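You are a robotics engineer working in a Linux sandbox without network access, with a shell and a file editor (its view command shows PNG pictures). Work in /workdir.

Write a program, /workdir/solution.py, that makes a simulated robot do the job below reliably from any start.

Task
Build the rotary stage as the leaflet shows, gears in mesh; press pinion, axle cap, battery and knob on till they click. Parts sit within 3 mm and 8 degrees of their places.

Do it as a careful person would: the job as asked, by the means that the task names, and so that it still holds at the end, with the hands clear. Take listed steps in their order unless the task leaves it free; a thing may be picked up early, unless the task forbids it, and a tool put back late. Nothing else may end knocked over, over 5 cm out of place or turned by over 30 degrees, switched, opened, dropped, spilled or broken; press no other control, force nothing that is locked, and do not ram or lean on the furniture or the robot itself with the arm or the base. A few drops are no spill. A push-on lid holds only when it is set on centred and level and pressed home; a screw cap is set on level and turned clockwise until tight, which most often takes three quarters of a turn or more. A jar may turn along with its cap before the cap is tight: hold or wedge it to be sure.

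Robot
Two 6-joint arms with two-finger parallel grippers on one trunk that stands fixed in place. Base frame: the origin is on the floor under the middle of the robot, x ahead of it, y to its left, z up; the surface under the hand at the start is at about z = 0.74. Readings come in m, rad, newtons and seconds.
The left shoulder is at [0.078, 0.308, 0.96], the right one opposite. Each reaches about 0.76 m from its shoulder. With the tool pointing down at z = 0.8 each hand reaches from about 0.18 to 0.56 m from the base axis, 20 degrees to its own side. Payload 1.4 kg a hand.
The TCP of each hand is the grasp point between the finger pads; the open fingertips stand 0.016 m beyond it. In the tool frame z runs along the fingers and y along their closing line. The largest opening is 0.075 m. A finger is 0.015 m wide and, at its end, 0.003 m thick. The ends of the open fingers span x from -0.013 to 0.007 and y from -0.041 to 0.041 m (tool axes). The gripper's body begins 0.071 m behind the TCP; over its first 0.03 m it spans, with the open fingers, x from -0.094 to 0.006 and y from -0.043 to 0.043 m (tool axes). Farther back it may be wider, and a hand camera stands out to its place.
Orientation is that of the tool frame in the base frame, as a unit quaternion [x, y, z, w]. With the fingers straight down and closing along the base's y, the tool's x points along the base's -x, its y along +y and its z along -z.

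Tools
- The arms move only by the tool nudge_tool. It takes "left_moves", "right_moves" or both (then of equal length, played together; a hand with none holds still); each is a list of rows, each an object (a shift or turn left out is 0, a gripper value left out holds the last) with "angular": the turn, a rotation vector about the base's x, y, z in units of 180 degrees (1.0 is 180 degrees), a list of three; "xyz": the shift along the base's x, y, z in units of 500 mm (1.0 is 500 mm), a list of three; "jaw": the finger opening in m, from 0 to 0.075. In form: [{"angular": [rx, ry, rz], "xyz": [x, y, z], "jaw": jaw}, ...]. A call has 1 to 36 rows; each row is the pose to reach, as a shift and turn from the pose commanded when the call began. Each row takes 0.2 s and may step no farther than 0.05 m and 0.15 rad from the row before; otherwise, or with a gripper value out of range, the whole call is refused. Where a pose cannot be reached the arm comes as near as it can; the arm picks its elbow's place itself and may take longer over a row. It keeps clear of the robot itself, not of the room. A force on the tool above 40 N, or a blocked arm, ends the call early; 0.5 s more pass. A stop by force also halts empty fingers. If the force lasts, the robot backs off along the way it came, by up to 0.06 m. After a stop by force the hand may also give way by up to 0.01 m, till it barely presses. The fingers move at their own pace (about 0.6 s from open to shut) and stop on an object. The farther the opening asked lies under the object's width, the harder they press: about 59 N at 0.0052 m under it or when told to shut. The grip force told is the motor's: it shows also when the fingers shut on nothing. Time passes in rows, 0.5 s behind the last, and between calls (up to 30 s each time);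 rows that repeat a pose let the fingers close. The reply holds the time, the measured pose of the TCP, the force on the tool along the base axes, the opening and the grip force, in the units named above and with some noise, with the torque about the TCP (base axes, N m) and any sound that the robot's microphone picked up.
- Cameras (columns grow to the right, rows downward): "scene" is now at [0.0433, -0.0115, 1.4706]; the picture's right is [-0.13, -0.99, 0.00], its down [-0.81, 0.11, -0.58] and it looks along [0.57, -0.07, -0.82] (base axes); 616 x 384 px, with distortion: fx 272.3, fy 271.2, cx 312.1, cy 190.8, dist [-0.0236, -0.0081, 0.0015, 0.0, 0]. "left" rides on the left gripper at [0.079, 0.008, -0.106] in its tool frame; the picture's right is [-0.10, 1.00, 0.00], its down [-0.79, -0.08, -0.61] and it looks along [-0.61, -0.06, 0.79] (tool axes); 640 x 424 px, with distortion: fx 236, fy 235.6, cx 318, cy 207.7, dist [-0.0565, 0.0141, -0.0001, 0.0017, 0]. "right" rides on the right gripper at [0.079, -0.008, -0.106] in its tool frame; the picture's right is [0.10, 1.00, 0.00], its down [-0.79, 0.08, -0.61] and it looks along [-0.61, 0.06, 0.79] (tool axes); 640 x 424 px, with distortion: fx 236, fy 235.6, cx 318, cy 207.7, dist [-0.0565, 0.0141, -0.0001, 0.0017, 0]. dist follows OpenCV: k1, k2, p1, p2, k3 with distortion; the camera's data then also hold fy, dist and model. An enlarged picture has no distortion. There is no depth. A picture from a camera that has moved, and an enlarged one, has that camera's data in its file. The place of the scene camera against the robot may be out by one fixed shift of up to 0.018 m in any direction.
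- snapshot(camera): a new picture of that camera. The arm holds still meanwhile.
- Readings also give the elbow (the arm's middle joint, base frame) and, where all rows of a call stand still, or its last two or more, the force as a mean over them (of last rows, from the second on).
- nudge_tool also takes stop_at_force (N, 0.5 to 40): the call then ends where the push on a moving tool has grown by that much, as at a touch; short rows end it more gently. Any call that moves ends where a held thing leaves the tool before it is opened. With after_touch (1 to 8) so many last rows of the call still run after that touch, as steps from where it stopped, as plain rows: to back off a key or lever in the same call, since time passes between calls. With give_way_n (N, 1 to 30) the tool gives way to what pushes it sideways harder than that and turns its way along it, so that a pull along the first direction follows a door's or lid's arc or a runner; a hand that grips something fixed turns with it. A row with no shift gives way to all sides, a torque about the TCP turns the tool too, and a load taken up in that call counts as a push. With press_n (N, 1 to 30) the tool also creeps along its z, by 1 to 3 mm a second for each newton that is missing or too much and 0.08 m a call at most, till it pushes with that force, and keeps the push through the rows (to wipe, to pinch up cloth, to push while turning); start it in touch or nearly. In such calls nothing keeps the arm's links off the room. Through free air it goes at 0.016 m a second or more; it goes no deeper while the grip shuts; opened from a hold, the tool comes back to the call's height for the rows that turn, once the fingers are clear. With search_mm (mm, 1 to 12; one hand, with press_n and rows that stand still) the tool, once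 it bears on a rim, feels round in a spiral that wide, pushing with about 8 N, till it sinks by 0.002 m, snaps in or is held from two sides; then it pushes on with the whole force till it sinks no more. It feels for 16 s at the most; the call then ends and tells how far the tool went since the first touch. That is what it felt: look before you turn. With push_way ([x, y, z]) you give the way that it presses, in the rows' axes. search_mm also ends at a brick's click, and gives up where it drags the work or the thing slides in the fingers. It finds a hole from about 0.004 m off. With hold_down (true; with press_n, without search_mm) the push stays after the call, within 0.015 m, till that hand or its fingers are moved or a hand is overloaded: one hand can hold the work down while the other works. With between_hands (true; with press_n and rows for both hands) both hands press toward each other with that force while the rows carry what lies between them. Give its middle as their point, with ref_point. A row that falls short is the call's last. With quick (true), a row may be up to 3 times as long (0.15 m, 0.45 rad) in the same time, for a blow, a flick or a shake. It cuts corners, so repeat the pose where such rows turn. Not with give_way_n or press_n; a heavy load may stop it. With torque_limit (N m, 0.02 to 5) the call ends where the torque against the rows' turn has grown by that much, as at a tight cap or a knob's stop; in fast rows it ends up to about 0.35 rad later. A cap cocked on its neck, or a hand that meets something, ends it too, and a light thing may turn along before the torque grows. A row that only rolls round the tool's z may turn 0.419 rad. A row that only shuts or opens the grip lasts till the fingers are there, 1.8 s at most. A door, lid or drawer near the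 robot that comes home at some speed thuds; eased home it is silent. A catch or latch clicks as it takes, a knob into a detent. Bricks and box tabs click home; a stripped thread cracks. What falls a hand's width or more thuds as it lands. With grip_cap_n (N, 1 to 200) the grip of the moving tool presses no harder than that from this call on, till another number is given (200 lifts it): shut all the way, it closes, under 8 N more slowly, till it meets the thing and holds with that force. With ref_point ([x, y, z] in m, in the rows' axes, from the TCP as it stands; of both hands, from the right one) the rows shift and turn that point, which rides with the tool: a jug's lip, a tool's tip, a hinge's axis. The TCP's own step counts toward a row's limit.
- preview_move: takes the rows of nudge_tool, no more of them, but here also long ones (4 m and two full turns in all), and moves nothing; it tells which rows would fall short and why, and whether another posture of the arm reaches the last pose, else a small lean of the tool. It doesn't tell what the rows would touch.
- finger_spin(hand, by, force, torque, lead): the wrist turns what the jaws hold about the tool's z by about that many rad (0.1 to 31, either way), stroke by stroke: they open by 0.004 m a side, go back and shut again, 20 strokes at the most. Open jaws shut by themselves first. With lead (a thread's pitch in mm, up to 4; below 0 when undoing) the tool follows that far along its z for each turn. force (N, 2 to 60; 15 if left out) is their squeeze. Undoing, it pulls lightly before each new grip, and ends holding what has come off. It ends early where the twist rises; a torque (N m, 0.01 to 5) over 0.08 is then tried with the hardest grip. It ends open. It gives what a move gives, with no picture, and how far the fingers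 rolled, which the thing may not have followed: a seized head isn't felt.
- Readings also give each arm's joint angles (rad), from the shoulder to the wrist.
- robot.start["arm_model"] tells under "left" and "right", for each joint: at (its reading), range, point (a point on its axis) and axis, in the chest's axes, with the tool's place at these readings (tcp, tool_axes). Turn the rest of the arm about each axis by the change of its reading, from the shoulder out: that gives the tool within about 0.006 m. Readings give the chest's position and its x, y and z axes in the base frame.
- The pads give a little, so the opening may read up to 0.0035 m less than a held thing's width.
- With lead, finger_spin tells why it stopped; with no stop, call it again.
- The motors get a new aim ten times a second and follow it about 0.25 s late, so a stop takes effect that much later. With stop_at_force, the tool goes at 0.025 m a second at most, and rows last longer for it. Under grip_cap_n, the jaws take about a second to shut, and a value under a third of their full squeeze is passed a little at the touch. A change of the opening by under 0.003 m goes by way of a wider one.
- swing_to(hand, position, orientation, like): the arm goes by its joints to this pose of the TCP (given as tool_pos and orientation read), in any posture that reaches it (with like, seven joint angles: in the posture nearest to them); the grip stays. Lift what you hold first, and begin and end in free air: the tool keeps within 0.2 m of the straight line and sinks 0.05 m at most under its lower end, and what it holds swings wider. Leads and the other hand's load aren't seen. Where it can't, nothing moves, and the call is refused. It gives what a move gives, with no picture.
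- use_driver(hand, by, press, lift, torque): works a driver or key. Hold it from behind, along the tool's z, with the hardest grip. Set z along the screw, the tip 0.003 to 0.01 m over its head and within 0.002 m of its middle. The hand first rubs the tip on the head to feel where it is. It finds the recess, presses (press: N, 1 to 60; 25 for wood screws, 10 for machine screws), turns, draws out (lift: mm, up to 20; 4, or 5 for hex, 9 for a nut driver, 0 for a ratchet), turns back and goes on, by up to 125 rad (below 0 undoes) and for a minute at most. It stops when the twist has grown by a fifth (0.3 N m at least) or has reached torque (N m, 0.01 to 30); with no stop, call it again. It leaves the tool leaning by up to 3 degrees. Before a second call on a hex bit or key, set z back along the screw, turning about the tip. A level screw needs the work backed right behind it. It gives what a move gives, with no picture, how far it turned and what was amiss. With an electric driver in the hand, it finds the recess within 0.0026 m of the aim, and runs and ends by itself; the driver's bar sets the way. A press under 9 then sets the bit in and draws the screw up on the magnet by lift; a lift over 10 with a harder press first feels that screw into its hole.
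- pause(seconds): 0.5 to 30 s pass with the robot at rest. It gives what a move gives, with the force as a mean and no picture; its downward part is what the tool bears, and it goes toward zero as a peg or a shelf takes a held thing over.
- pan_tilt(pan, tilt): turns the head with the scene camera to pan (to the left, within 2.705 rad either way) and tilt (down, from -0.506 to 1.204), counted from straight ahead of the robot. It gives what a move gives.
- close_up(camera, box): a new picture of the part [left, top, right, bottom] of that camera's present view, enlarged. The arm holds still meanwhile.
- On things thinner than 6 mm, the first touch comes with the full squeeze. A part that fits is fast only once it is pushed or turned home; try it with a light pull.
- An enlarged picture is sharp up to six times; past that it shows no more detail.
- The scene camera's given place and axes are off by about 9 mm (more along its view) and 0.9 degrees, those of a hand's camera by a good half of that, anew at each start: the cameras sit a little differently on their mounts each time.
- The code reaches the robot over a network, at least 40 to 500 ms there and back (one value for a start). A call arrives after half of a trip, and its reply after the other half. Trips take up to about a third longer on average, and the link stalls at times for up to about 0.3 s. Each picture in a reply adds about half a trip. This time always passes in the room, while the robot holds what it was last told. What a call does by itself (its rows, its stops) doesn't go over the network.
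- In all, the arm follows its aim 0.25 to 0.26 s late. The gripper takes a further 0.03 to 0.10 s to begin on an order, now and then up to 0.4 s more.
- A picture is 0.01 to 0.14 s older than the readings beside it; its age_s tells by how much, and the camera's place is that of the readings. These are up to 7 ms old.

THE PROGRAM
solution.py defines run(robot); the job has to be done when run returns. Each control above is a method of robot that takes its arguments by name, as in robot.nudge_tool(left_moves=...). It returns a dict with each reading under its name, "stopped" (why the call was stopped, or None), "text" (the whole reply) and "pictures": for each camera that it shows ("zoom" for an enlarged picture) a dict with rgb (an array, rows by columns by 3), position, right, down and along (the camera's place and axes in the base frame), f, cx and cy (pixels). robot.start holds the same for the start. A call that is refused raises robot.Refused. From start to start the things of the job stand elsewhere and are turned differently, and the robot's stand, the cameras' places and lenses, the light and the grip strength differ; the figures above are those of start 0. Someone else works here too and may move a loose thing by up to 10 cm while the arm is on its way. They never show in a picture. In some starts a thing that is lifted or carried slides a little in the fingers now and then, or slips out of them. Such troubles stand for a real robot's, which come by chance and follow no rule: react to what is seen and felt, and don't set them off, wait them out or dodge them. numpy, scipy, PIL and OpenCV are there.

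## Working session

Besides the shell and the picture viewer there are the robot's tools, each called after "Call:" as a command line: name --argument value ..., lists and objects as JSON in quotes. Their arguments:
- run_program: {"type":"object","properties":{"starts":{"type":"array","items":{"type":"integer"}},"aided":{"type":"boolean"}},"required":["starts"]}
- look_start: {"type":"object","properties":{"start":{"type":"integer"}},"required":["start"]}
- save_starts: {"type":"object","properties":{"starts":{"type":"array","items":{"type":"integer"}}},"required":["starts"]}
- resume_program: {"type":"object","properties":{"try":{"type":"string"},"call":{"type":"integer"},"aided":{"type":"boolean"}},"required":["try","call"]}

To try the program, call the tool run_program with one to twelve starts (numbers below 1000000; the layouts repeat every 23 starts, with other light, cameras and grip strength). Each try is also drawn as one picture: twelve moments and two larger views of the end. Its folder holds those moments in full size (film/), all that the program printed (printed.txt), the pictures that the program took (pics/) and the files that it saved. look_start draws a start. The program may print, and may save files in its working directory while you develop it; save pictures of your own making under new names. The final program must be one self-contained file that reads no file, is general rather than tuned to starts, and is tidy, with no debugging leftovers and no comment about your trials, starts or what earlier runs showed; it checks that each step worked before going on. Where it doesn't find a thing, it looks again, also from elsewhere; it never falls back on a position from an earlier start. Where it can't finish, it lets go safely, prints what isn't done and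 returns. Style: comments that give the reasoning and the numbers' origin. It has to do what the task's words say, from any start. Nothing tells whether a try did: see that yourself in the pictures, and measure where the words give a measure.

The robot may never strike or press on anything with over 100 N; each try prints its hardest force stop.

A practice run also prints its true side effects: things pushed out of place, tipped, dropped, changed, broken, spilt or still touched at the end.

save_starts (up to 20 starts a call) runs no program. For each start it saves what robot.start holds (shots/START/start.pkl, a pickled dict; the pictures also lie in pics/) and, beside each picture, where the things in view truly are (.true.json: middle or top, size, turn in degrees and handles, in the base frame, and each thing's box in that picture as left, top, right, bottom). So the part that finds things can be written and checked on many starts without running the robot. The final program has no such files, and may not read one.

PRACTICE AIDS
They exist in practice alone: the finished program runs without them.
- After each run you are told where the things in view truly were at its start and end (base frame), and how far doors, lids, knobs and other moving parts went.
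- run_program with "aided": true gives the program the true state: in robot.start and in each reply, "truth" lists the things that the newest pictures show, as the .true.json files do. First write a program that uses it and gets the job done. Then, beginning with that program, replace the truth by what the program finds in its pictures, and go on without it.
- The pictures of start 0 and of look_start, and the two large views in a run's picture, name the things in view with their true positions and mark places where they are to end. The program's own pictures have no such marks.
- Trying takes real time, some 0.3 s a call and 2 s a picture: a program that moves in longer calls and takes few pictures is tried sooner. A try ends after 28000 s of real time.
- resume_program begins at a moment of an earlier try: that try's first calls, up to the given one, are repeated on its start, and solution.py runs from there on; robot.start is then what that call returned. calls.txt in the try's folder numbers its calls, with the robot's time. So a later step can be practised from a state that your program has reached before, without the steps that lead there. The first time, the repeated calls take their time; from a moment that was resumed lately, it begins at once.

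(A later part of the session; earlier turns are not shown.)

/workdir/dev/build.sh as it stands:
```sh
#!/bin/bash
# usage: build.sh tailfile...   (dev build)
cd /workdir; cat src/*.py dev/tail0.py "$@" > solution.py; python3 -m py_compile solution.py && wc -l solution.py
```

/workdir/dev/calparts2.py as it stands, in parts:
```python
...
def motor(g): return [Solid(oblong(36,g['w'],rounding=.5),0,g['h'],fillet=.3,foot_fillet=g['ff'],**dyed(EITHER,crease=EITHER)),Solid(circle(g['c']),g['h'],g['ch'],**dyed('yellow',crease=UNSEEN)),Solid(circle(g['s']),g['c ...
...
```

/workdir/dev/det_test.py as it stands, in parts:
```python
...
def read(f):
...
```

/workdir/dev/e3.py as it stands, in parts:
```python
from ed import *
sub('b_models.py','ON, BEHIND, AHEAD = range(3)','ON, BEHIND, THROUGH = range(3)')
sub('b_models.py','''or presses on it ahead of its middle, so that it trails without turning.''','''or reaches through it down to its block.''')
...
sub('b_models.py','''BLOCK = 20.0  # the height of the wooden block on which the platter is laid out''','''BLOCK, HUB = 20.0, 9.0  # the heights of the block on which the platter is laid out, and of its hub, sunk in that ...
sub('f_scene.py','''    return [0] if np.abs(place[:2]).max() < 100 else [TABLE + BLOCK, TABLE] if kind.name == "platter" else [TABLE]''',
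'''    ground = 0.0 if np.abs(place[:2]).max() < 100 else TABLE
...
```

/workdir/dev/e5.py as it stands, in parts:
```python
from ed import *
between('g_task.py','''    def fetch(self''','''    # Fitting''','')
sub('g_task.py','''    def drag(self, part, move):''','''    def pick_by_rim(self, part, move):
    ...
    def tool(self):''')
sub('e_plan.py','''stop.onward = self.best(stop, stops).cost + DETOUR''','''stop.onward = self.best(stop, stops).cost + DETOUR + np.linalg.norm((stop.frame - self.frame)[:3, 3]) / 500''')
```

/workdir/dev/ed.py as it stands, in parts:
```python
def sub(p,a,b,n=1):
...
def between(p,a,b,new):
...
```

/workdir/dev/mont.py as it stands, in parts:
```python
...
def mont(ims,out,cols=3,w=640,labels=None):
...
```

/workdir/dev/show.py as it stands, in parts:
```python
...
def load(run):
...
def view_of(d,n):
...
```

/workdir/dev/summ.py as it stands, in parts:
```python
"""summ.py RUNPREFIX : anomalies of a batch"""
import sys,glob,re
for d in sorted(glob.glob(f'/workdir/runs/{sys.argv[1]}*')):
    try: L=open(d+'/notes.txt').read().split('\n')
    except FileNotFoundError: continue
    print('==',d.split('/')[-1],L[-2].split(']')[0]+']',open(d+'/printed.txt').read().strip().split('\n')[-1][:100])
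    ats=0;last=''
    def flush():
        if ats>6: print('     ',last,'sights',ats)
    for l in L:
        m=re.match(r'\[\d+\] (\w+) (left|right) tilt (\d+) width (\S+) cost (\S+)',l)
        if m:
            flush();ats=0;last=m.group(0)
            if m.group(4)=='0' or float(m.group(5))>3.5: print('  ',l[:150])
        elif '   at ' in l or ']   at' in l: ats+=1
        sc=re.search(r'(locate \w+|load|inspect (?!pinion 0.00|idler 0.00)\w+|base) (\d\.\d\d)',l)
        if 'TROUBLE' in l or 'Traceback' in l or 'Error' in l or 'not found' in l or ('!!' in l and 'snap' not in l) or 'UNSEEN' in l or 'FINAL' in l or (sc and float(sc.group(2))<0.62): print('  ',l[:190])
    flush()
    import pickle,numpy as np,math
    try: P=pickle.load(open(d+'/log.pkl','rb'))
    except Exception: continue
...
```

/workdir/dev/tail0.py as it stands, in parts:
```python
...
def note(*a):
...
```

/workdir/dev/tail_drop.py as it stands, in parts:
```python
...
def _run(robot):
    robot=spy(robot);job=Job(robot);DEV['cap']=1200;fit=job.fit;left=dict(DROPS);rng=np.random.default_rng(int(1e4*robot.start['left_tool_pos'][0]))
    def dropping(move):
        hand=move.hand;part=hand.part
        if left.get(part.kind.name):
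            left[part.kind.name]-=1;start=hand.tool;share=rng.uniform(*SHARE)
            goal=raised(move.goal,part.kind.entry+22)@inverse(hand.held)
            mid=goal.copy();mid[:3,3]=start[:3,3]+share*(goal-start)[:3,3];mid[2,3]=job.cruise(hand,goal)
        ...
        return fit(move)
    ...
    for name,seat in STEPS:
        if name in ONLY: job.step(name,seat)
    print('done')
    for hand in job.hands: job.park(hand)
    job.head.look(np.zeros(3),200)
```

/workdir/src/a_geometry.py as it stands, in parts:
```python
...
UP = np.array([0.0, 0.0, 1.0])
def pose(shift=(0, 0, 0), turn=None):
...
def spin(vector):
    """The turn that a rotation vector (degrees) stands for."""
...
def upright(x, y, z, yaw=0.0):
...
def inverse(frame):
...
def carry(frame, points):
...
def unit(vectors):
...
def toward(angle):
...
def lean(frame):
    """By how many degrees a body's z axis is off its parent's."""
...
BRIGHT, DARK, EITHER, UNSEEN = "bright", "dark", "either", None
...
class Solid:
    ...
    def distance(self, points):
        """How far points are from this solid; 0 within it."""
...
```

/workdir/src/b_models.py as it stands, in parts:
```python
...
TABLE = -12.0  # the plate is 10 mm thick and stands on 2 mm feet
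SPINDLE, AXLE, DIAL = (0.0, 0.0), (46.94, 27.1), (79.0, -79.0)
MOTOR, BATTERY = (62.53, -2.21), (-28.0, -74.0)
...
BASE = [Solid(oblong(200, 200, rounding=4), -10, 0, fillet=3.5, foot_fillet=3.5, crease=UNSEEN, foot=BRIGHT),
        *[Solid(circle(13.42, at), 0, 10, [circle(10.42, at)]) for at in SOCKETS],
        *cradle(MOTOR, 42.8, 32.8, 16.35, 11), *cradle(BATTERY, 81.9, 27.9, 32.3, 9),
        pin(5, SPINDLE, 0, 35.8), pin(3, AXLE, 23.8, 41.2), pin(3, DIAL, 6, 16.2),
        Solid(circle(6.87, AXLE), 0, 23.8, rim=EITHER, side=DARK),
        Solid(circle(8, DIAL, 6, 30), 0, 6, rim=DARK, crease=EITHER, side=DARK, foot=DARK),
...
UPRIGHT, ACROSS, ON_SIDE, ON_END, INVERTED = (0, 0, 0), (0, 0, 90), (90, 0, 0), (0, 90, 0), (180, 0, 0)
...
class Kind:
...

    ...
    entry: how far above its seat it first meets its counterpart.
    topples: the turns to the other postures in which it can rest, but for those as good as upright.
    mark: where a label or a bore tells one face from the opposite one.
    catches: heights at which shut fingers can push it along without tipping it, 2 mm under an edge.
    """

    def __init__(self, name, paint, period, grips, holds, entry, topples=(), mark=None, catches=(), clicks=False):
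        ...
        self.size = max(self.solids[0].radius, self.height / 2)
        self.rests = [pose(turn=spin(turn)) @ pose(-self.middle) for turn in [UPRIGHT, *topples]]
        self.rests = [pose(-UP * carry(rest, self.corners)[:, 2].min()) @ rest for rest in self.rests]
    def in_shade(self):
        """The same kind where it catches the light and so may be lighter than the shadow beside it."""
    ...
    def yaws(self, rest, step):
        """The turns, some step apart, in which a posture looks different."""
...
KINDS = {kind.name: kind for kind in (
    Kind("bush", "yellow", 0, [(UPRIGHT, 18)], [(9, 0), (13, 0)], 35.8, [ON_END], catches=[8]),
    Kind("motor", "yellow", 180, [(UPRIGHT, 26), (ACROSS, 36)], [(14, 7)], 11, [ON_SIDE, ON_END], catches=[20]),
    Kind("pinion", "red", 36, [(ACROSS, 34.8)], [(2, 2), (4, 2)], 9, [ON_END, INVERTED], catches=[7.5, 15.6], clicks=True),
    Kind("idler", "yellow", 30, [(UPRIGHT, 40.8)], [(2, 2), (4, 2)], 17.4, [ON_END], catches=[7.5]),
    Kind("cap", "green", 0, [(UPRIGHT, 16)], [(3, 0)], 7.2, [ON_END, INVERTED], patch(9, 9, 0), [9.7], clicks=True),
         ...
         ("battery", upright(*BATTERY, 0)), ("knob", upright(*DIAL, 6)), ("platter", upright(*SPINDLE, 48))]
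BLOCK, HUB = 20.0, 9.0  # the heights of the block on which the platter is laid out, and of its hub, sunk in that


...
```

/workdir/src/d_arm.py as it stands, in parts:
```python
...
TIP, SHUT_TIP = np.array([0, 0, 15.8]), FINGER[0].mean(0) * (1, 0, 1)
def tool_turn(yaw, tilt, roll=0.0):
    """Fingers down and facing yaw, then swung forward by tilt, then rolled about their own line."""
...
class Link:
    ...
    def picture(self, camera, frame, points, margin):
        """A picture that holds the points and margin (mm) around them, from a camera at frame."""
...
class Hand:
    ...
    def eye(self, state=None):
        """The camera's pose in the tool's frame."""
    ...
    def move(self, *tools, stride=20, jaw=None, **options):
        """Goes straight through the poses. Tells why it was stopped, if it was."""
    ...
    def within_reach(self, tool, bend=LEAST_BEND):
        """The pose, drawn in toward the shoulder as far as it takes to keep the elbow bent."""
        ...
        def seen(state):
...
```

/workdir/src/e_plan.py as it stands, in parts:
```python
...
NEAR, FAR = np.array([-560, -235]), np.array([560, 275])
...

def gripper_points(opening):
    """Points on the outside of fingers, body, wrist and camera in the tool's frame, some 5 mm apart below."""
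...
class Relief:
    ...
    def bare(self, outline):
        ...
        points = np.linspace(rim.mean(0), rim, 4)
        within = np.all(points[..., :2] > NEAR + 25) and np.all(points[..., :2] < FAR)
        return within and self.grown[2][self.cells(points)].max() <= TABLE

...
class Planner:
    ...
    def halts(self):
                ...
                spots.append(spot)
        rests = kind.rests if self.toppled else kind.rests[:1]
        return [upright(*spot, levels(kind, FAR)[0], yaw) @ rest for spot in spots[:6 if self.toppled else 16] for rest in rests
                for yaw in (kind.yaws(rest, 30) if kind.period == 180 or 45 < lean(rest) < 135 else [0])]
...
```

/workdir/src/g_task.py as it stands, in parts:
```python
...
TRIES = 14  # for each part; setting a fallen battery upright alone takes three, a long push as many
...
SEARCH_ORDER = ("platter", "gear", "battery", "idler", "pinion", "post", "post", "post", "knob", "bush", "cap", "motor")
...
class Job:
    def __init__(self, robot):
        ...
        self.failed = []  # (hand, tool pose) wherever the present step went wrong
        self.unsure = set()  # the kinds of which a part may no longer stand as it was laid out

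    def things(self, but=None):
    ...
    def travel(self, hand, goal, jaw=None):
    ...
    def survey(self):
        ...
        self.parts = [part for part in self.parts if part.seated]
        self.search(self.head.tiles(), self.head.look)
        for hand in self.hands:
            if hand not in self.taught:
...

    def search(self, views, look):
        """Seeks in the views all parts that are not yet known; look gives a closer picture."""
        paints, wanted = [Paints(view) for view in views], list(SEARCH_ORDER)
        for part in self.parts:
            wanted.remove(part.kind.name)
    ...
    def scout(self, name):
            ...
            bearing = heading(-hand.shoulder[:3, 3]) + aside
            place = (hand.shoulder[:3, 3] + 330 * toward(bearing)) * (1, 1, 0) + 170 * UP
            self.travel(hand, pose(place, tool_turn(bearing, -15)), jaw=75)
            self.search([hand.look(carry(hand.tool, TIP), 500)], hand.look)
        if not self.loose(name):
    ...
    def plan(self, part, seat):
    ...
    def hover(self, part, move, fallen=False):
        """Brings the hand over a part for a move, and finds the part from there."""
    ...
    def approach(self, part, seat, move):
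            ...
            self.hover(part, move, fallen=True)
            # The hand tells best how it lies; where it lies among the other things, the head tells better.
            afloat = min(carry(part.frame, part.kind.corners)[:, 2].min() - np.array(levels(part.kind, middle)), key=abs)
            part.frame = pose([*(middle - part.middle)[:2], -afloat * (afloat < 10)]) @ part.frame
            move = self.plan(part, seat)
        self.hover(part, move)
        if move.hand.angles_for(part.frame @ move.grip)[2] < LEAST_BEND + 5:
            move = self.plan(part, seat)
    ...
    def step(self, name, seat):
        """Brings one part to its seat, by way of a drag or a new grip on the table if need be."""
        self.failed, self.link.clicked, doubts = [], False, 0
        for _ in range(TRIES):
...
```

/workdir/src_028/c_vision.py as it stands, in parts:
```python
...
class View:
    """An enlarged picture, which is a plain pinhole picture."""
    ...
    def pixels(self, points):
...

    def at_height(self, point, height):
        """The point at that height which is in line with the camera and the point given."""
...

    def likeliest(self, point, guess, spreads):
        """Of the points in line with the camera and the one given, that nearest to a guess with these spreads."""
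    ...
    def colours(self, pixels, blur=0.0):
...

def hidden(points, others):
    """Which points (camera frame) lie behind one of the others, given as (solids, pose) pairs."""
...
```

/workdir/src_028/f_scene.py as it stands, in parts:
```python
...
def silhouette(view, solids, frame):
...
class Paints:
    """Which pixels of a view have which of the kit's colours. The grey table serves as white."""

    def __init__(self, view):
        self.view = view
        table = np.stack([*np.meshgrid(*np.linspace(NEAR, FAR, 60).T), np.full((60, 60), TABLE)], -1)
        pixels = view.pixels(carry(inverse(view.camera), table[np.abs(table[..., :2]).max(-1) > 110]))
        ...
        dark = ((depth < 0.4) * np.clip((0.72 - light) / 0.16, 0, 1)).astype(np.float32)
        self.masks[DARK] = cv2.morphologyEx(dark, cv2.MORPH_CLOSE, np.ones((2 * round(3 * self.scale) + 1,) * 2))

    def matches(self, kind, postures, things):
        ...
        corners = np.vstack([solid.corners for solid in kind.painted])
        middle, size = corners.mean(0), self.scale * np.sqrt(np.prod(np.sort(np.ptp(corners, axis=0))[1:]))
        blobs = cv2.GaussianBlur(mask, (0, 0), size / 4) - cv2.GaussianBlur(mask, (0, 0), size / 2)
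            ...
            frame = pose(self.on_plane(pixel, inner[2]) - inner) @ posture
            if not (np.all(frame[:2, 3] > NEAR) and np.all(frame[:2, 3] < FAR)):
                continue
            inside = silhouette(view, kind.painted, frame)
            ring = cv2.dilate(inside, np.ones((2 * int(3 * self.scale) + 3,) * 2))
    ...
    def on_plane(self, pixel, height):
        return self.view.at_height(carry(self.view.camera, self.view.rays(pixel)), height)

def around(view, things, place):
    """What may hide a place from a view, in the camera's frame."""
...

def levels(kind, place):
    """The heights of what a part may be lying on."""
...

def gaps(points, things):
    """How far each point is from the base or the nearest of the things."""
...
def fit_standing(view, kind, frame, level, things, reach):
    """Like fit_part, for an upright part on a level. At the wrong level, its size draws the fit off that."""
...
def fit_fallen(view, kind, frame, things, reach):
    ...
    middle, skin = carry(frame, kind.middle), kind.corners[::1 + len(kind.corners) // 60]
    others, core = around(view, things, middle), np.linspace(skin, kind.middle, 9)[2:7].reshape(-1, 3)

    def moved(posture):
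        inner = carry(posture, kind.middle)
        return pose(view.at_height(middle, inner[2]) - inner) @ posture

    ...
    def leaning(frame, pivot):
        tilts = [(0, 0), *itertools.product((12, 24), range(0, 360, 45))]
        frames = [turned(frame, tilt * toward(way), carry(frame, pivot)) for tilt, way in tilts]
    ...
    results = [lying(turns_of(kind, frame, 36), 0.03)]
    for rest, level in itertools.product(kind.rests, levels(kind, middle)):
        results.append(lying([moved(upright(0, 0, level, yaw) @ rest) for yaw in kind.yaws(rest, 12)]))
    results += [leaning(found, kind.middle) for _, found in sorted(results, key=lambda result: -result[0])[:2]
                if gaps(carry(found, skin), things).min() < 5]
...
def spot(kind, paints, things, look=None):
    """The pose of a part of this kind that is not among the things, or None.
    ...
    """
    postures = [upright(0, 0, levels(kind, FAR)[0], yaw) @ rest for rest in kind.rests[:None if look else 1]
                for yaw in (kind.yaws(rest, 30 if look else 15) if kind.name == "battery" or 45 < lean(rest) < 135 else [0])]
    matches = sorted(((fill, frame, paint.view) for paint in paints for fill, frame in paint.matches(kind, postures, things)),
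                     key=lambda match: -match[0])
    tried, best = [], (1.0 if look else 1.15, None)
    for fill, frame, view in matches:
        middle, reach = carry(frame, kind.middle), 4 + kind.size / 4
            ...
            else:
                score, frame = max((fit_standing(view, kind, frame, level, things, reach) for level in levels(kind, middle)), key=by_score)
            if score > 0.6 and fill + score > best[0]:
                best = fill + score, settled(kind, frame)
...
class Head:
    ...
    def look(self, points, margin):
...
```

View /workdir/pics/m.png

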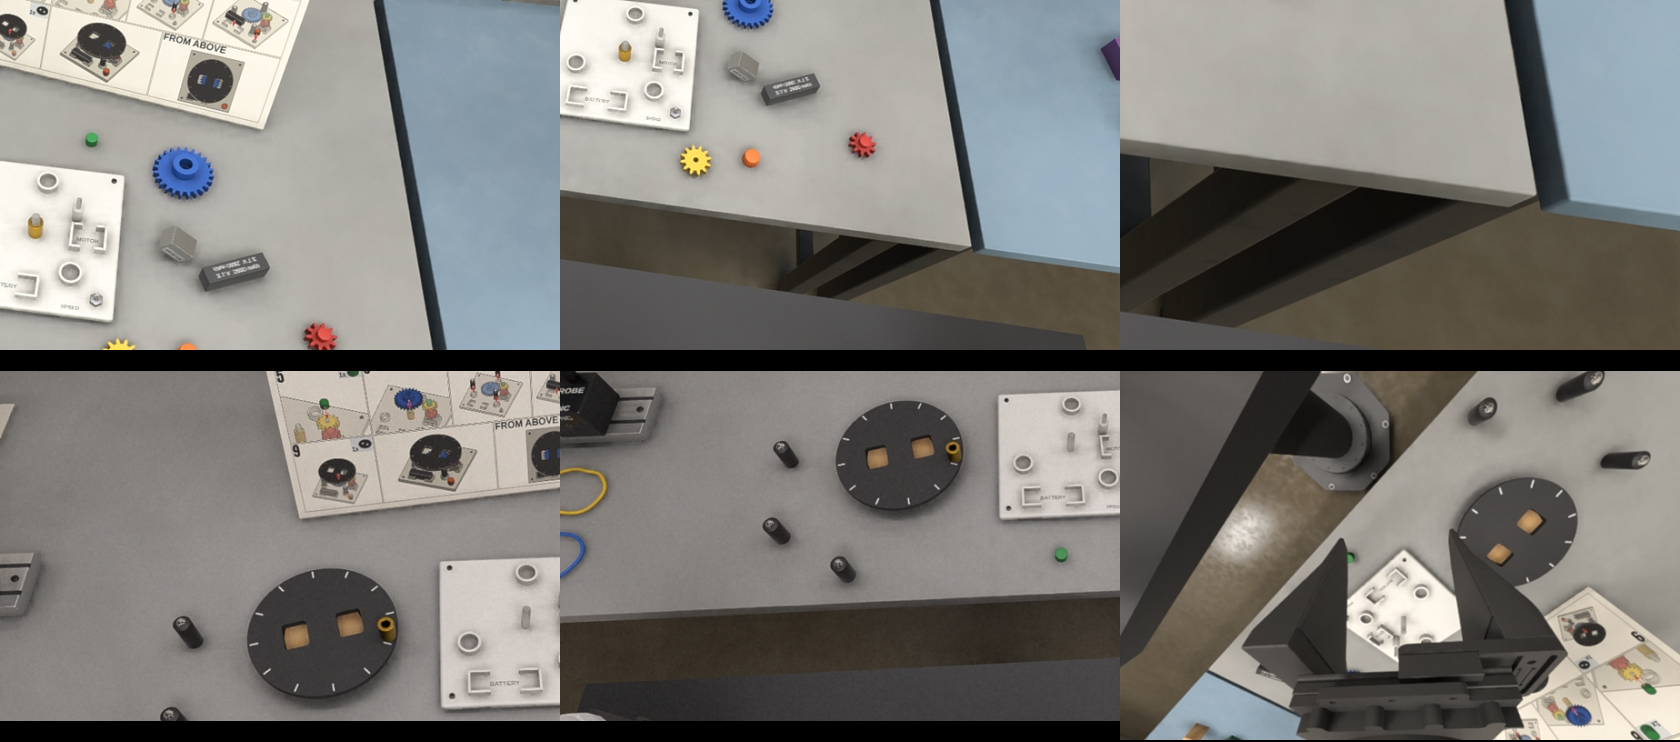

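```bash
cd /workdir; cp -r src src_032; cd dev; grep -n "at_height\|levels(" ../src/*.py | cut -c1-170; cat > /tmp/e4.py <<'EOF'
from ed import *
# --- rests
sub('b_models.py','''    topples: the turns to the other postures in which it can rest, but for those as good as upright.
''','''    topples: the turns to the other postures in which it can rest, but for those as good as upright.
        Upside down, motor and pinion rest askew on an edge and their shaft or hub.
''')
sub('b_models.py','''11, [ON_SIDE, ON_END], catches=[20]),''','''11,
         [ON_SIDE, ON_END, (0, 146, 0), (135, 0, 0)], catches=[20]),''')
sub('b_models.py','''9, [ON_END, INVERTED], catches=[7.5, 15.6], clicks=True),''','''9,
         [ON_END, INVERTED, (0, 141, 0)], catches=[7.5, 15.6], clicks=True),''')
sub('b_models.py','''        self.rests = [pose(turn=spin(turn))''','''        self.level = TABLE + BLOCK * (name == "platter")  # on which it is laid out
        self.rests = [pose(turn=spin(turn))''')
sub('b_models.py','''BLOCK, HUB = 20.0, 9.0  # the heights of the block on which the platter is laid out, and of its hub, sunk in that
''','')
sub('b_models.py','''SPINDLE, AXLE, DIAL =''','''BLOCK, HUB = 20.0, 9.0  # the heights of the block on which the platter is laid out, and of its hub, sunk in that
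SPINDLE, AXLE, DIAL =''')
sub('e_plan.py','''        rests = kind.rests if self.toppled else kind.rests[:1]
        return [upright(*spot, levels(kind, FAR)[0], yaw)''','''        rests = [rest for rest in kind.rests if np.abs(rest[2, :3]).max() > 0.99] if self.toppled else kind.rests[:1]
        return [upright(*spot, kind.level, yaw)''')
# --- at_height as a free function
between('c_vision.py','    def at_height(self','    def likeliest(','')
sub('c_vision.py','''def hidden(points, others):''','''def in_line(camera, point, height):
    """The point at that height which is in line with the camera and the point given."""
    ray = unit(point - camera[:3, 3])
    return camera[:3, 3] + ray * (height - camera[2, 3]) / min(ray[2], -0.05)


def hidden(points, others):''')
sub('f_scene.py','self.view.at_height(carry(','in_line(self.view.camera, carry(')
sub('f_scene.py','view.at_height(','in_line(view.camera, ',0)
# --- paints
sub('f_scene.py','''    """Which pixels of a view have which of the kit's colours. The grey table serves as white."""

    def __init__(self, view):
        self.view = view
''','''    """Which pixels of a view have which of the kit's colours, and which have changed since a view before.

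    The grey table serves as white.
    """

    def __init__(self, view, before=None):
        self.view = view
''')
between('f_scene.py','''        self.masks[DARK] = cv2.morph''','''        middle, size = corners.mean(0)''','''        gap = np.ones((2 * round(3 * self.scale) + 1,) * 2)
        self.masks[DARK] = cv2.morphologyEx(dark, cv2.MORPH_CLOSE, gap)
        self.changed = np.zeros_like(dark)
        if before is not None and np.array_equal(before.camera, view.camera):
            # Grain and soft shadows change a pixel by under 6 %.
            ratio = np.log((cv2.GaussianBlur(view.rgb, (0, 0), 1) + 10) / (cv2.GaussianBlur(before.rgb, (0, 0), 1) + 10))
            self.changed = cv2.morphologyEx(np.clip(np.abs(ratio - np.median(ratio)).max(-1) / 0.06 - 1, 0, 1), cv2.MORPH_CLOSE, gap)

    def matches(self, kind, postures, things, fallen):
        """Yields (score, pose) wherever one of the postures fills its silhouette and no more with the kind's paint.

        A part that has fallen may lie on another, or hide its paint. Then the change gives it away.
        """
        yield from self.fills(self.masks[kind.paint], kind.painted, postures, things)
        if fallen:
            mask = self.changed * (self.masks[kind.paint] if kind.name != "motor" else 1)
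            yield from self.fills(mask, kind.solids, postures, [thing for thing in things if thing[0] is kind.solids])

    def fills(self, mask, solids, postures, things):
        """The matches in one mask. The silhouettes of the things count neither for nor against."""
        view, free = self.view, np.ones(self.view.size[::-1], np.float32)
        for others, frame in things:
            free[cv2.dilate(silhouette(view, others, frame), np.ones((3, 3))) > 0] = 0
        mask, corners = (mask * free).astype(np.float32), np.vstack([solid.corners for solid in solids])
''')
sub('f_scene.py','inside = silhouette(view, kind.painted, frame)','inside = silhouette(view, solids, frame)')
between('f_scene.py','def levels(kind, place):','def gaps(','''def levels(kind, camera, point, things=()):
    """The heights of what a part may be lying on that a camera sees in line with a point."""
    found = [TABLE] if np.abs(in_line(camera, point, TABLE + kind.middle[2])[:2]).max() > 95 else []
    for (solid, *_), frame in [(BASE, np.eye(4)), *things]:
        place = carry(inverse(frame), in_line(camera, point, frame[2, 3] + solid.z1 + kind.middle[2]) - kind.middle)
        if solid.radius > 20 and lean(frame) < 3 and solid.distance(place[None])[0] < 8:
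            found.append(frame[2, 3] + solid.z1)
    return [kind.level, *(level + HUB for level in [kind.level, *found])] if kind.name == "platter" else found or [0.0]


''')
sub('f_scene.py','''    others, core = around(view, things, middle), np.linspace(skin, kind.middle, 9)[2:7].reshape(-1, 3)
''','''    others, core = around(view, things, middle), np.linspace(skin, kind.middle, 9)[2:7].reshape(-1, 3)
    heights = levels(kind, view.camera, middle, things)
    if kind.paint == DARK and max(heights) > 0:
        kind = kind.in_shade()
''')
sub('f_scene.py','itertools.product((12, 24), range(0, 360, 45))','itertools.product((12, 24, 36), range(0, 360, 30))')
sub('f_scene.py','itertools.product(kind.rests, levels(kind, middle))','itertools.product(kind.rests, heights)')
sub('f_scene.py','upright(0, 0, levels(kind, FAR)[0], yaw) @ rest for rest','upright(0, 0, kind.level, yaw) @ rest for rest')
sub('f_scene.py','''if kind.name == "battery" or 45 < lean(rest) < 135 else [0])]
    matches = sorted(((fill, frame, paint.view) for paint in paints for fill, frame in paint.matches(kind, postures, things)),
                     key=lambda match: -match[0])''','''if kind.name == "battery" or 30 < lean(rest) < 150 else [0])]
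    matches = sorted(((fill, frame, paint.view) for paint in paints
                      for fill, frame in paint.matches(kind, postures, things, bool(look))), key=lambda match: -match[0])''')
sub('f_scene.py','''                score, frame = max((fit_standing(view, kind, frame, level, things, reach) for level in levels(kind, middle)), key=by_score)''','''                score, frame = max((fit_standing(view, kind, frame, level, things, reach)
                                    for level in levels(kind, view.camera, middle)), key=by_score)''')
# --- job
sub('g_task.py','''        self.unsure = set()''','''        self.before = None  # the head's pictures from when the present step began
        self.unsure = set()''')
sub('g_task.py','''        self.search(self.head.tiles(), self.head.look)
''','''        tiles = self.head.tiles()
        self.before = self.before or tiles
        self.search([Paints(*views) for views in zip(tiles, self.before)], self.head.look)
''')
sub('g_task.py','''    def search(self, views, look):
        """Seeks in the views all parts that are not yet known; look gives a closer picture."""
        paints, wanted = [Paints(view) for view in views], list(SEARCH_ORDER)
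''','''    def search(self, paints, look):
        """Seeks all parts that are not yet known; look gives a closer picture."""
        wanted = list(SEARCH_ORDER)
''')
sub('g_task.py','''            place = (hand.shoulder[:3, 3] + 330 * toward(bearing)) * (1, 1, 0) + 170 * UP
            self.travel(hand, pose(place, tool_turn(bearing, -15)), jaw=75)
            self.search([hand.look(carry(hand.tool, TIP), 500)], hand.look)''','''            place = (hand.shoulder[:3, 3] + 500 * toward(bearing)) * (1, 1, 0) + 150 * UP
            self.travel(hand, hand.within_reach(pose(place, tool_turn(bearing, 10)), 30), jaw=75)
            self.search([Paints(hand.look(carry(hand.tool, TIP), 500))], hand.look)''')
between('g_task.py','''            # The hand tells best how it lies;''','''            move = self.plan(part, seat)
        self.hover(part, move)
        if move.hand''','''            # The hand tells best how it lies; where it lies among the other things, the head tells better.
            heights = np.array(levels(part.kind, self.head.camera, middle, self.things(part)))
            afloat = min(carry(part.frame, part.kind.corners)[:, 2].min() - heights, key=abs)
            middle = in_line(self.head.camera, middle, part.middle[2] - afloat * (afloat < 8))
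            part.frame = pose(middle - part.middle) @ part.frame
''')
sub('g_task.py','self.failed, self.link.clicked, doubts = [], False, 0','self.failed, self.before, self.link.clicked, doubts = [], None, False, 0')
EOF
python3 - < /tmp/e4.py; cat > t40.py <<'EOF'
from show import *
import time
np.set_printoptions(precision=1,suppress=True,linewidth=200)
def V(d,L,n):
    v=View(view_of(d,n));v.camera=L['cams'][n];v.height_doubt=.7;return v
for run,name,a,b in (('032_start75','motor',None,105),('032_start73','bush',None,47)):
    d,L=load(run)
    tiles=[n for n,(nm,k,r) in enumerate(L['log']) if nm=='close_up' and k['camera']=='scene' and k['box']==L['log'][b][1]['box']]
    a=max(n for n in tiles if n<b);print(run,a,b)
    P=[Paints(V(d,L,b+k),V(d,L,a+k)) for k in range(4)]
    kind=KINDS[name];postures=[upright(0,0,kind.level,yaw)@rest for rest in kind.rests for yaw in (kind.yaws(rest,30) if 30<lean(rest)<150 else [0])]
    t0=time.time();M=sorted(((f,fr) for p in P for f,fr in p.fills(p.changed*(p.masks[kind.paint] if name!='motor' else 1),kind.solids,postures,[])),key=lambda m:-m[0]);seen=[]
    for f,fr in M:
        m=carry(fr,kind.middle)
        if all(np.linalg.norm(m-o)>15 for o in seen): seen.append(m);print(round(f,2),m,round(lean(fr)))
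        if len(seen)>4: break
    print(time.time()-t0)
    cv2.imwrite(f'/tmp/{name}.png',np.hstack([p.changed*255 for p in P]))
mont([cv2.imread('/tmp/motor.png'),cv2.imread('/tmp/bush.png')],'/workdir/pics/m.png',1,1500)
EOF
python3 t40.py
```

```text
../src/c_vision.py:22:    def at_height(self, point, height):
../src/e_plan.py:172:        return [upright(*spot, levels(kind, FAR)[0], yaw) @ rest for spot in spots[:6 if self.toppled else 16] for rest in rests
../src/f_scene.py:67:        return self.view.at_height(carry(self.view.camera, self.view.rays(pixel)), height)
../src/f_scene.py:124:def levels(kind, place):
../src/f_scene.py:139:    frame = pose(view.at_height(middle, level + kind.middle[2]) - middle) @ frame
../src/f_scene.py:157:        return pose(view.at_height(middle, inner[2]) - inner) @ posture
../src/f_scene.py:170:    for rest, level in itertools.product(kind.rests, levels(kind, middle)):
../src/f_scene.py:194:    postures = [upright(0, 0, levels(kind, FAR)[0], yaw) @ rest for rest in kind.rests[:None if look else 1]
../src/f_scene.py:209:                score, frame = max((fit_standing(view, kind, frame, level, things, reach) for level in levels(kind, middle)), key=by_score)
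../src/g_task.py:171:            afloat = min(carry(part.frame, part.kind.corners)[:, 2].min() - np.array(levels(part.kind, middle)), key=abs)
032_start75 85 105
0.5 [301.8  93.9   5.1] 135
0.5 [330.6  93.4   1. ] 90
0.46 [311.2 111.3   1. ] 90
0.44 [180.4 -15.    1. ] 90
0.41 [162.8  15.4   7.4] 146
3.049492597579956
032_start73 5 47
0.76 [-162.1    4.1   -0.1] 0
0.11 [ 270.9 -223.6   -0.1] 0
0.1 [ 288.5 -220.    -0.1] 0
0.27958202362060547[ WARN:0@4.760] global loadsave.cpp:1063 imwrite_ Unsupported depth image for selected encoder is fallbacked to CV_8U.
```

View /workdir/pics/m.png

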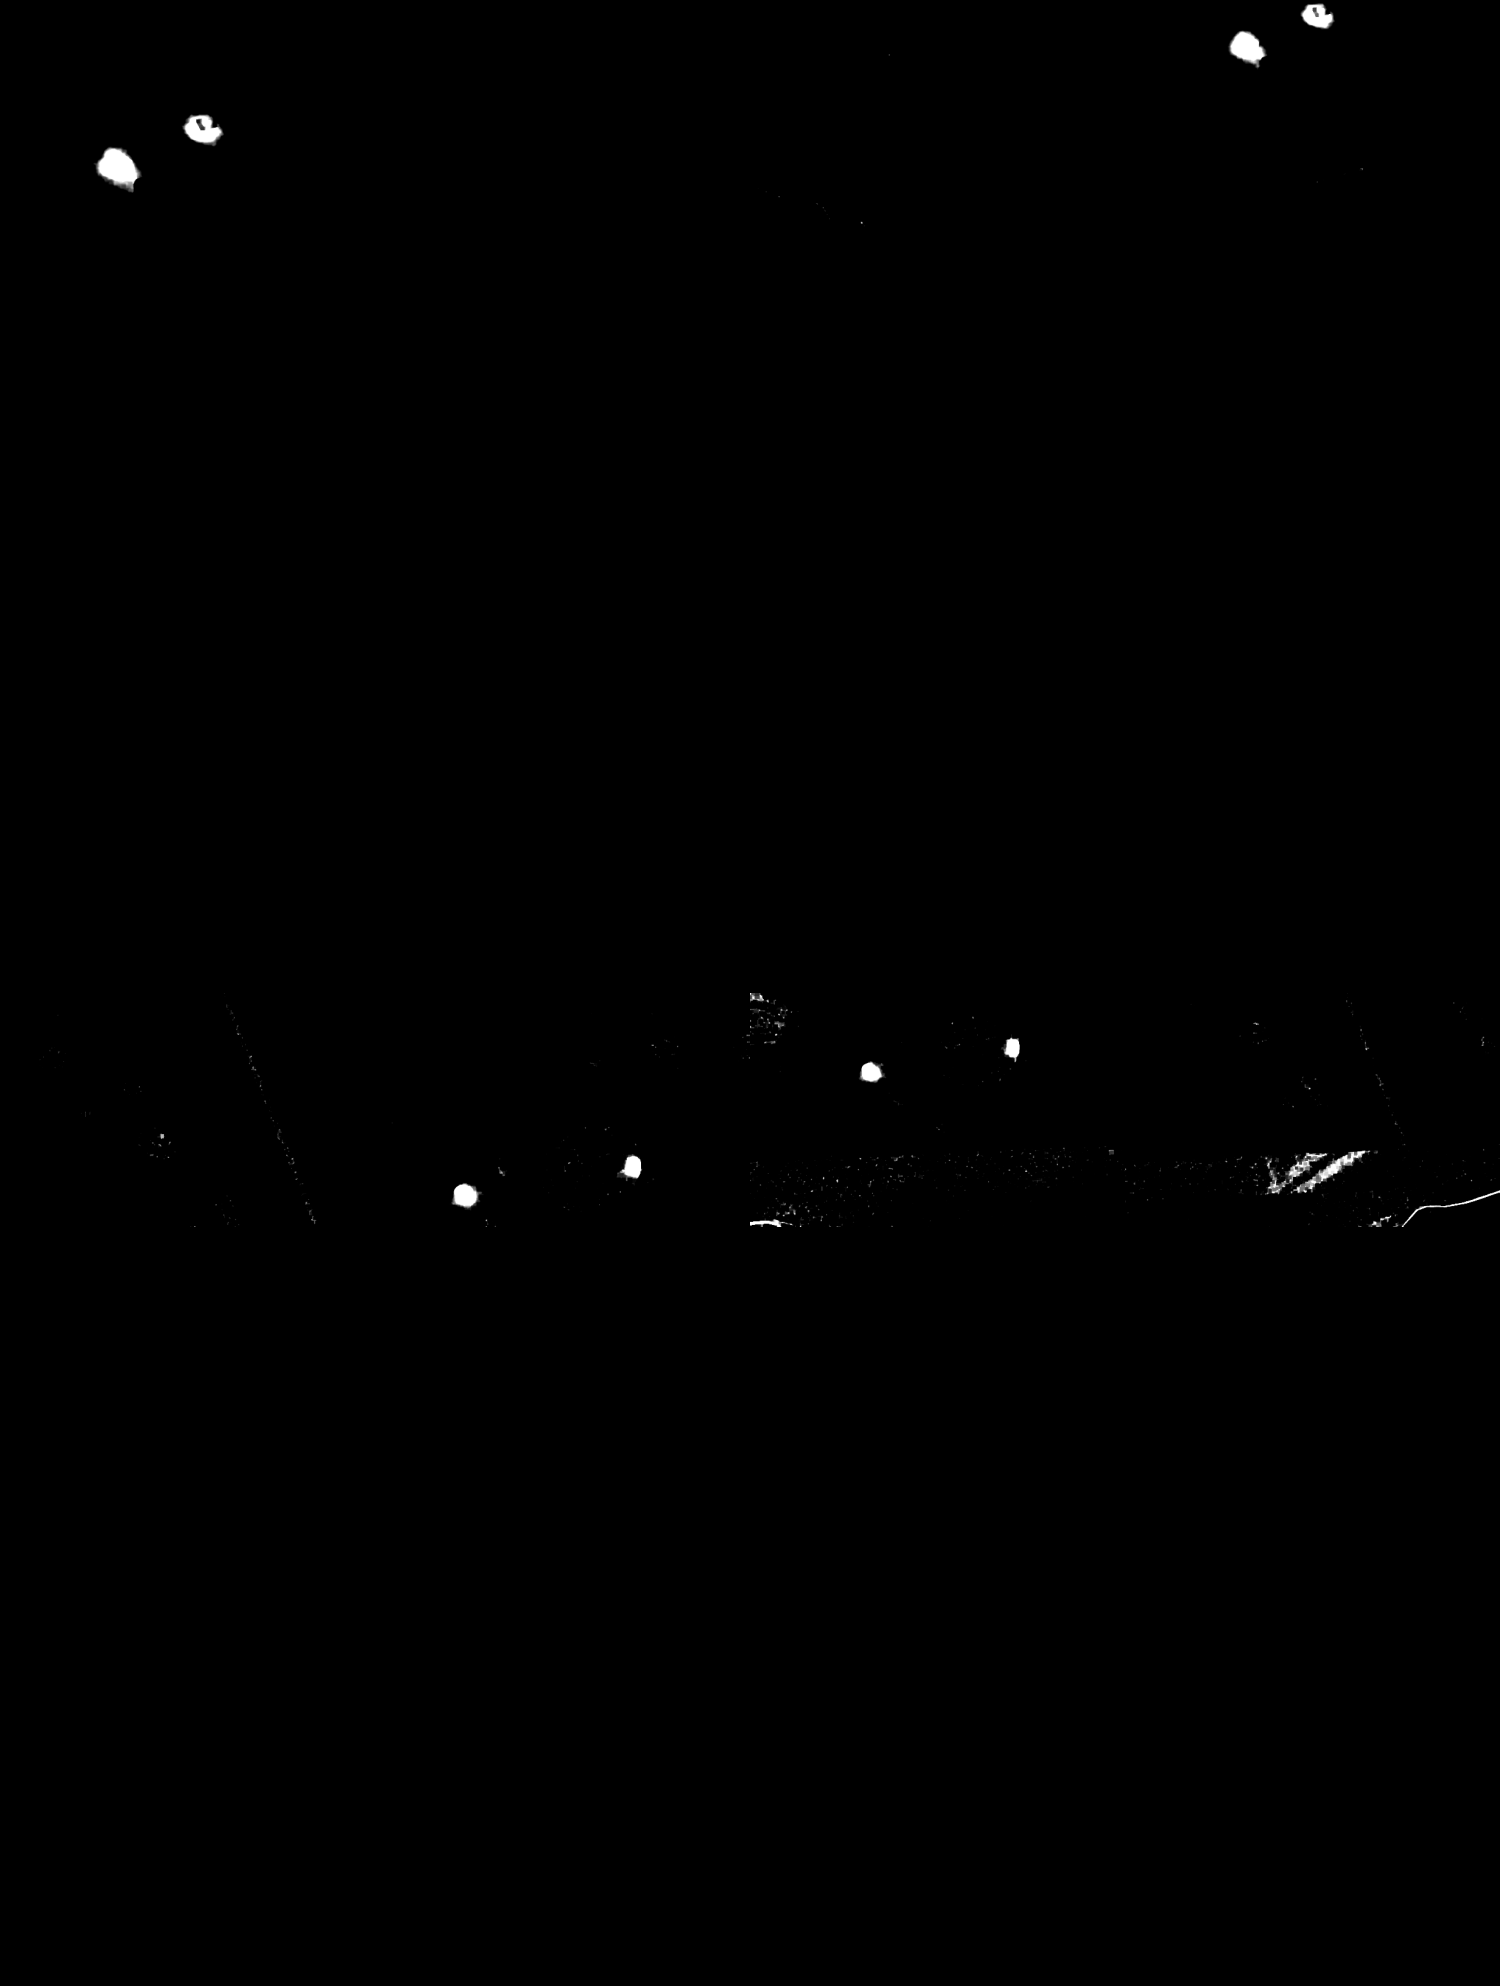

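```bash
cd /workdir/dev; cat > /tmp/e5.py <<'EOF'
from ed import *
between('f_scene.py','''    def matches(self, kind, postures, things, fallen):''','''        middle, size = corners.mean(0)''','''    def free(self, things):
        mask = np.ones(self.view.size[::-1], np.float32)
        for solids, frame in things:
            mask[cv2.dilate(silhouette(self.view, solids, frame), np.ones((3, 3))) > 0] = 0
        return mask

    def changes(self, kind, things):
        """Yields (score, pose) for each changed patch that could be a fallen part of this kind.

        That finds one which lies on top of another part, and a motor that hides its collar.
        """
        mask = self.changed * self.free(thing for thing in things if thing[0] is kind.solids)
        mask = mask * (1 if kind.name == "motor" else self.masks[kind.paint]) > 0.5
        _, _, patches, centres = cv2.connectedComponentsWithStats(mask.astype(np.uint8))
        for area, centre in zip(patches[1:, cv2.CC_STAT_AREA], centres[1:]):
            middle = self.on_plane(centre, kind.level + kind.middle[2])
            if area > (kind.size * self.scale) ** 2 / 3 and on_table(middle):
                yield 0.6, pose(middle - kind.middle)

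    def matches(self, kind, postures, things):
        """Yields (score, pose) wherever one of the postures fills its silhouette and no more with the
        kind's paint. The silhouettes of the things already known count neither for nor against.
        """
        view, free = self.view, self.free(things)
        mask = (self.masks[kind.paint] * free).astype(np.float32)
        corners = np.vstack([solid.corners for solid in kind.painted])
''')
sub('f_scene.py','inside = silhouette(view, solids, frame)','inside = silhouette(view, kind.painted, frame)')
sub('f_scene.py','if not (np.all(frame[:2, 3] > NEAR) and np.all(frame[:2, 3] < FAR)):','if not on_table(frame[:3, 3]):')
between('f_scene.py','''    matches = sorted(((fill, frame, paint.view)''','''    tried, best =''','''    matches = [(*match, paint.view) for paint in paints for match in paint.matches(kind, postures, things)]
    matches += [(*match, paint.view) for paint in paints if look for match in paint.changes(kind, things)]
''')
sub('f_scene.py','for fill, frame, view in matches:','for fill, frame, view in sorted(matches, key=by_score, reverse=True):')
sub('f_scene.py','sorted(results, key=lambda result: -result[0])[:2]','sorted(results, key=by_score)[-2:]')
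sub('e_plan.py','''        within = np.all(points[..., :2] > NEAR + 25) and np.all(points[..., :2] < FAR)
        return within and self.grown''','''        return on_table(points, 25) and self.grown''')
sub('e_plan.py','''def gripper_points(opening):''','''def on_table(points, border=0):
    return np.all(points[..., :2] > NEAR + border) and np.all(points[..., :2] < FAR - border)


def gripper_points(opening):''')
EOF
python3 - < /tmp/e5.py; cat > t40.py <<'EOF'
from show import *
import time
np.set_printoptions(precision=1,suppress=True,linewidth=200)
import common
common.note=print
def V(d,L,n):
    v=View(view_of(d,n));v.camera=L['cams'][n];v.height_doubt=.7;return v
for run,name,a,b in (('032_start75','motor',None,105),('032_start73','bush',None,47)):
    d,L=load(run)
    tiles=[n for n,(nm,k,r) in enumerate(L['log']) if nm=='close_up' and k['camera']=='scene' and k['box']==L['log'][b][1]['box']]
    a=max(n for n in tiles if n<b);print(run,a,b)
    P=[Paints(V(d,L,b+k),V(d,L,a+k)) for k in range(4)]
    things=[(KINDS[n].solids,f) for n,f,me in [p for p in L['plans'] if p[0]<b][-1][4] if not me]
    def look(m,margin):
        print(' look',m)
        return max((p.view for p in P),key=lambda v:np.minimum(*(lambda px:(px,v.size-px))(v.pixels(carry(inverse(v.camera),m)))).min())
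    t0=time.time();f=spot(KINDS[name],P,things,look);print(None if f is None else (f[:3,3],lean(f)),time.time()-t0)
EOF
python3 t40.py
```

```text
032_start75 85 105
 look [319.5 102.4  -1. ]
   postures [(0.03, 0), (0.0, 0), (0.0, 90), (0.0, 90), (0.0, 146), (0.0, 135)]
 look [167.1  -0.1  -1. ]
   postures [(0.45, 0), (0.53, 1), (0.65, 90), (0.63, 90), (0.94, 147), (0.65, 135)]
(array([173.4,   2.7,  16.4]), 146.00000000000009) 9.54075002670288
032_start73 5 47
 look [-161.8    3.6   -0.1]
   postures [(0.03, 0), (0.0, 0), (0.98, 0), (0.0, 90), (0.67, 90), (0.71, 118), (0.88, 4)]
(array([-157.4,  -14.4,   16.7]), 0.0) 3.0022928714752197
```

```bash
cd /workdir; cat > /tmp/t.py <<'EOF'
ONLY=tuple(KINDS);DROPS=dict(bush=1,motor=1,pinion=1,idler=1,cap=1,gear=1,post=3,battery=1,knob=1,platter=1);SHARE=(0.35,0.97);TRIES=8
_print=print
def print(*a,**k):
    if 'file' in k or 'looking again' not in str(a[0]): _print(*[str(x)[-120:] if 'file' not in k else x for x in a],**k)
EOF
python3 - <<'EOF'
s=open('/workdir/dev/tail_drop.py').read()
s=s.replace("DEV['cap']=1200","DEV['cap']=1600").replace("if left.get(part.kind.name):\n            left[part.kind.name]-=1;","if left.get(part.kind.name) and not job.failed:\n            left[part.kind.name]-=1;")
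s=s.replace("        if name in ONLY: job.step(name,seat)\n","        if name in ONLY:\n            job.step(name,seat);note('STEP DONE',name)\n")
open('/workdir/dev/tail_drop.py','w').write(s)
open('/workdir/dev/dsum.py','w').write('''import sys,glob,re
for d in sorted(glob.glob(f'/workdir/runs/{sys.argv[1]}*')):
    print('==',d.split('/')[-1]);out='';last=''
    for l in open(d+'/notes.txt'):
        n=l.split(']')[0][1:]
        m=re.search(r'DROPPED (\\w+) (\\S+) \\[(.*)\\]',l)
        if m: out+=f"[{n}] {m.group(1)} at {[round(float(x)) for x in m.group(3).split()[:2]]}:"
        m=re.search(r'survey (\\w+) \\[(.*)\\].*lean (\\d+)',l)
        if m and out: out+=f" {m.group(1)[:3]}{[round(float(x)) for x in m.group(2).split()]}L{m.group(3)}"
        m=re.match(r'\\[\\d+\\] (\\w+) (left|right) tilt (\\d+) width (\\S+) cost (\\S+)',l)
        if m and out and m.group(5)!=last: out+=f" c{m.group(5)}";last=m.group(5)
        if 'TROUBLE' in l and 'dropped' not in l: out+=f" [{n}]!"+l.split('TROUBLE ')[1].strip()[4:42]
        if 'ADOPT' in l: out+=' ADOPT'
        if 'Error' in l: out+=l
        if 'STEP DONE' in l:
            if out: print(out[:700],'OK')
            out='';last=''
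    if out: print(out[:900],'FAILED')
''')
EOF
dev/build.sh dev/tail_drop.py /tmp/t.py
```

```text
2113 solution.py
```

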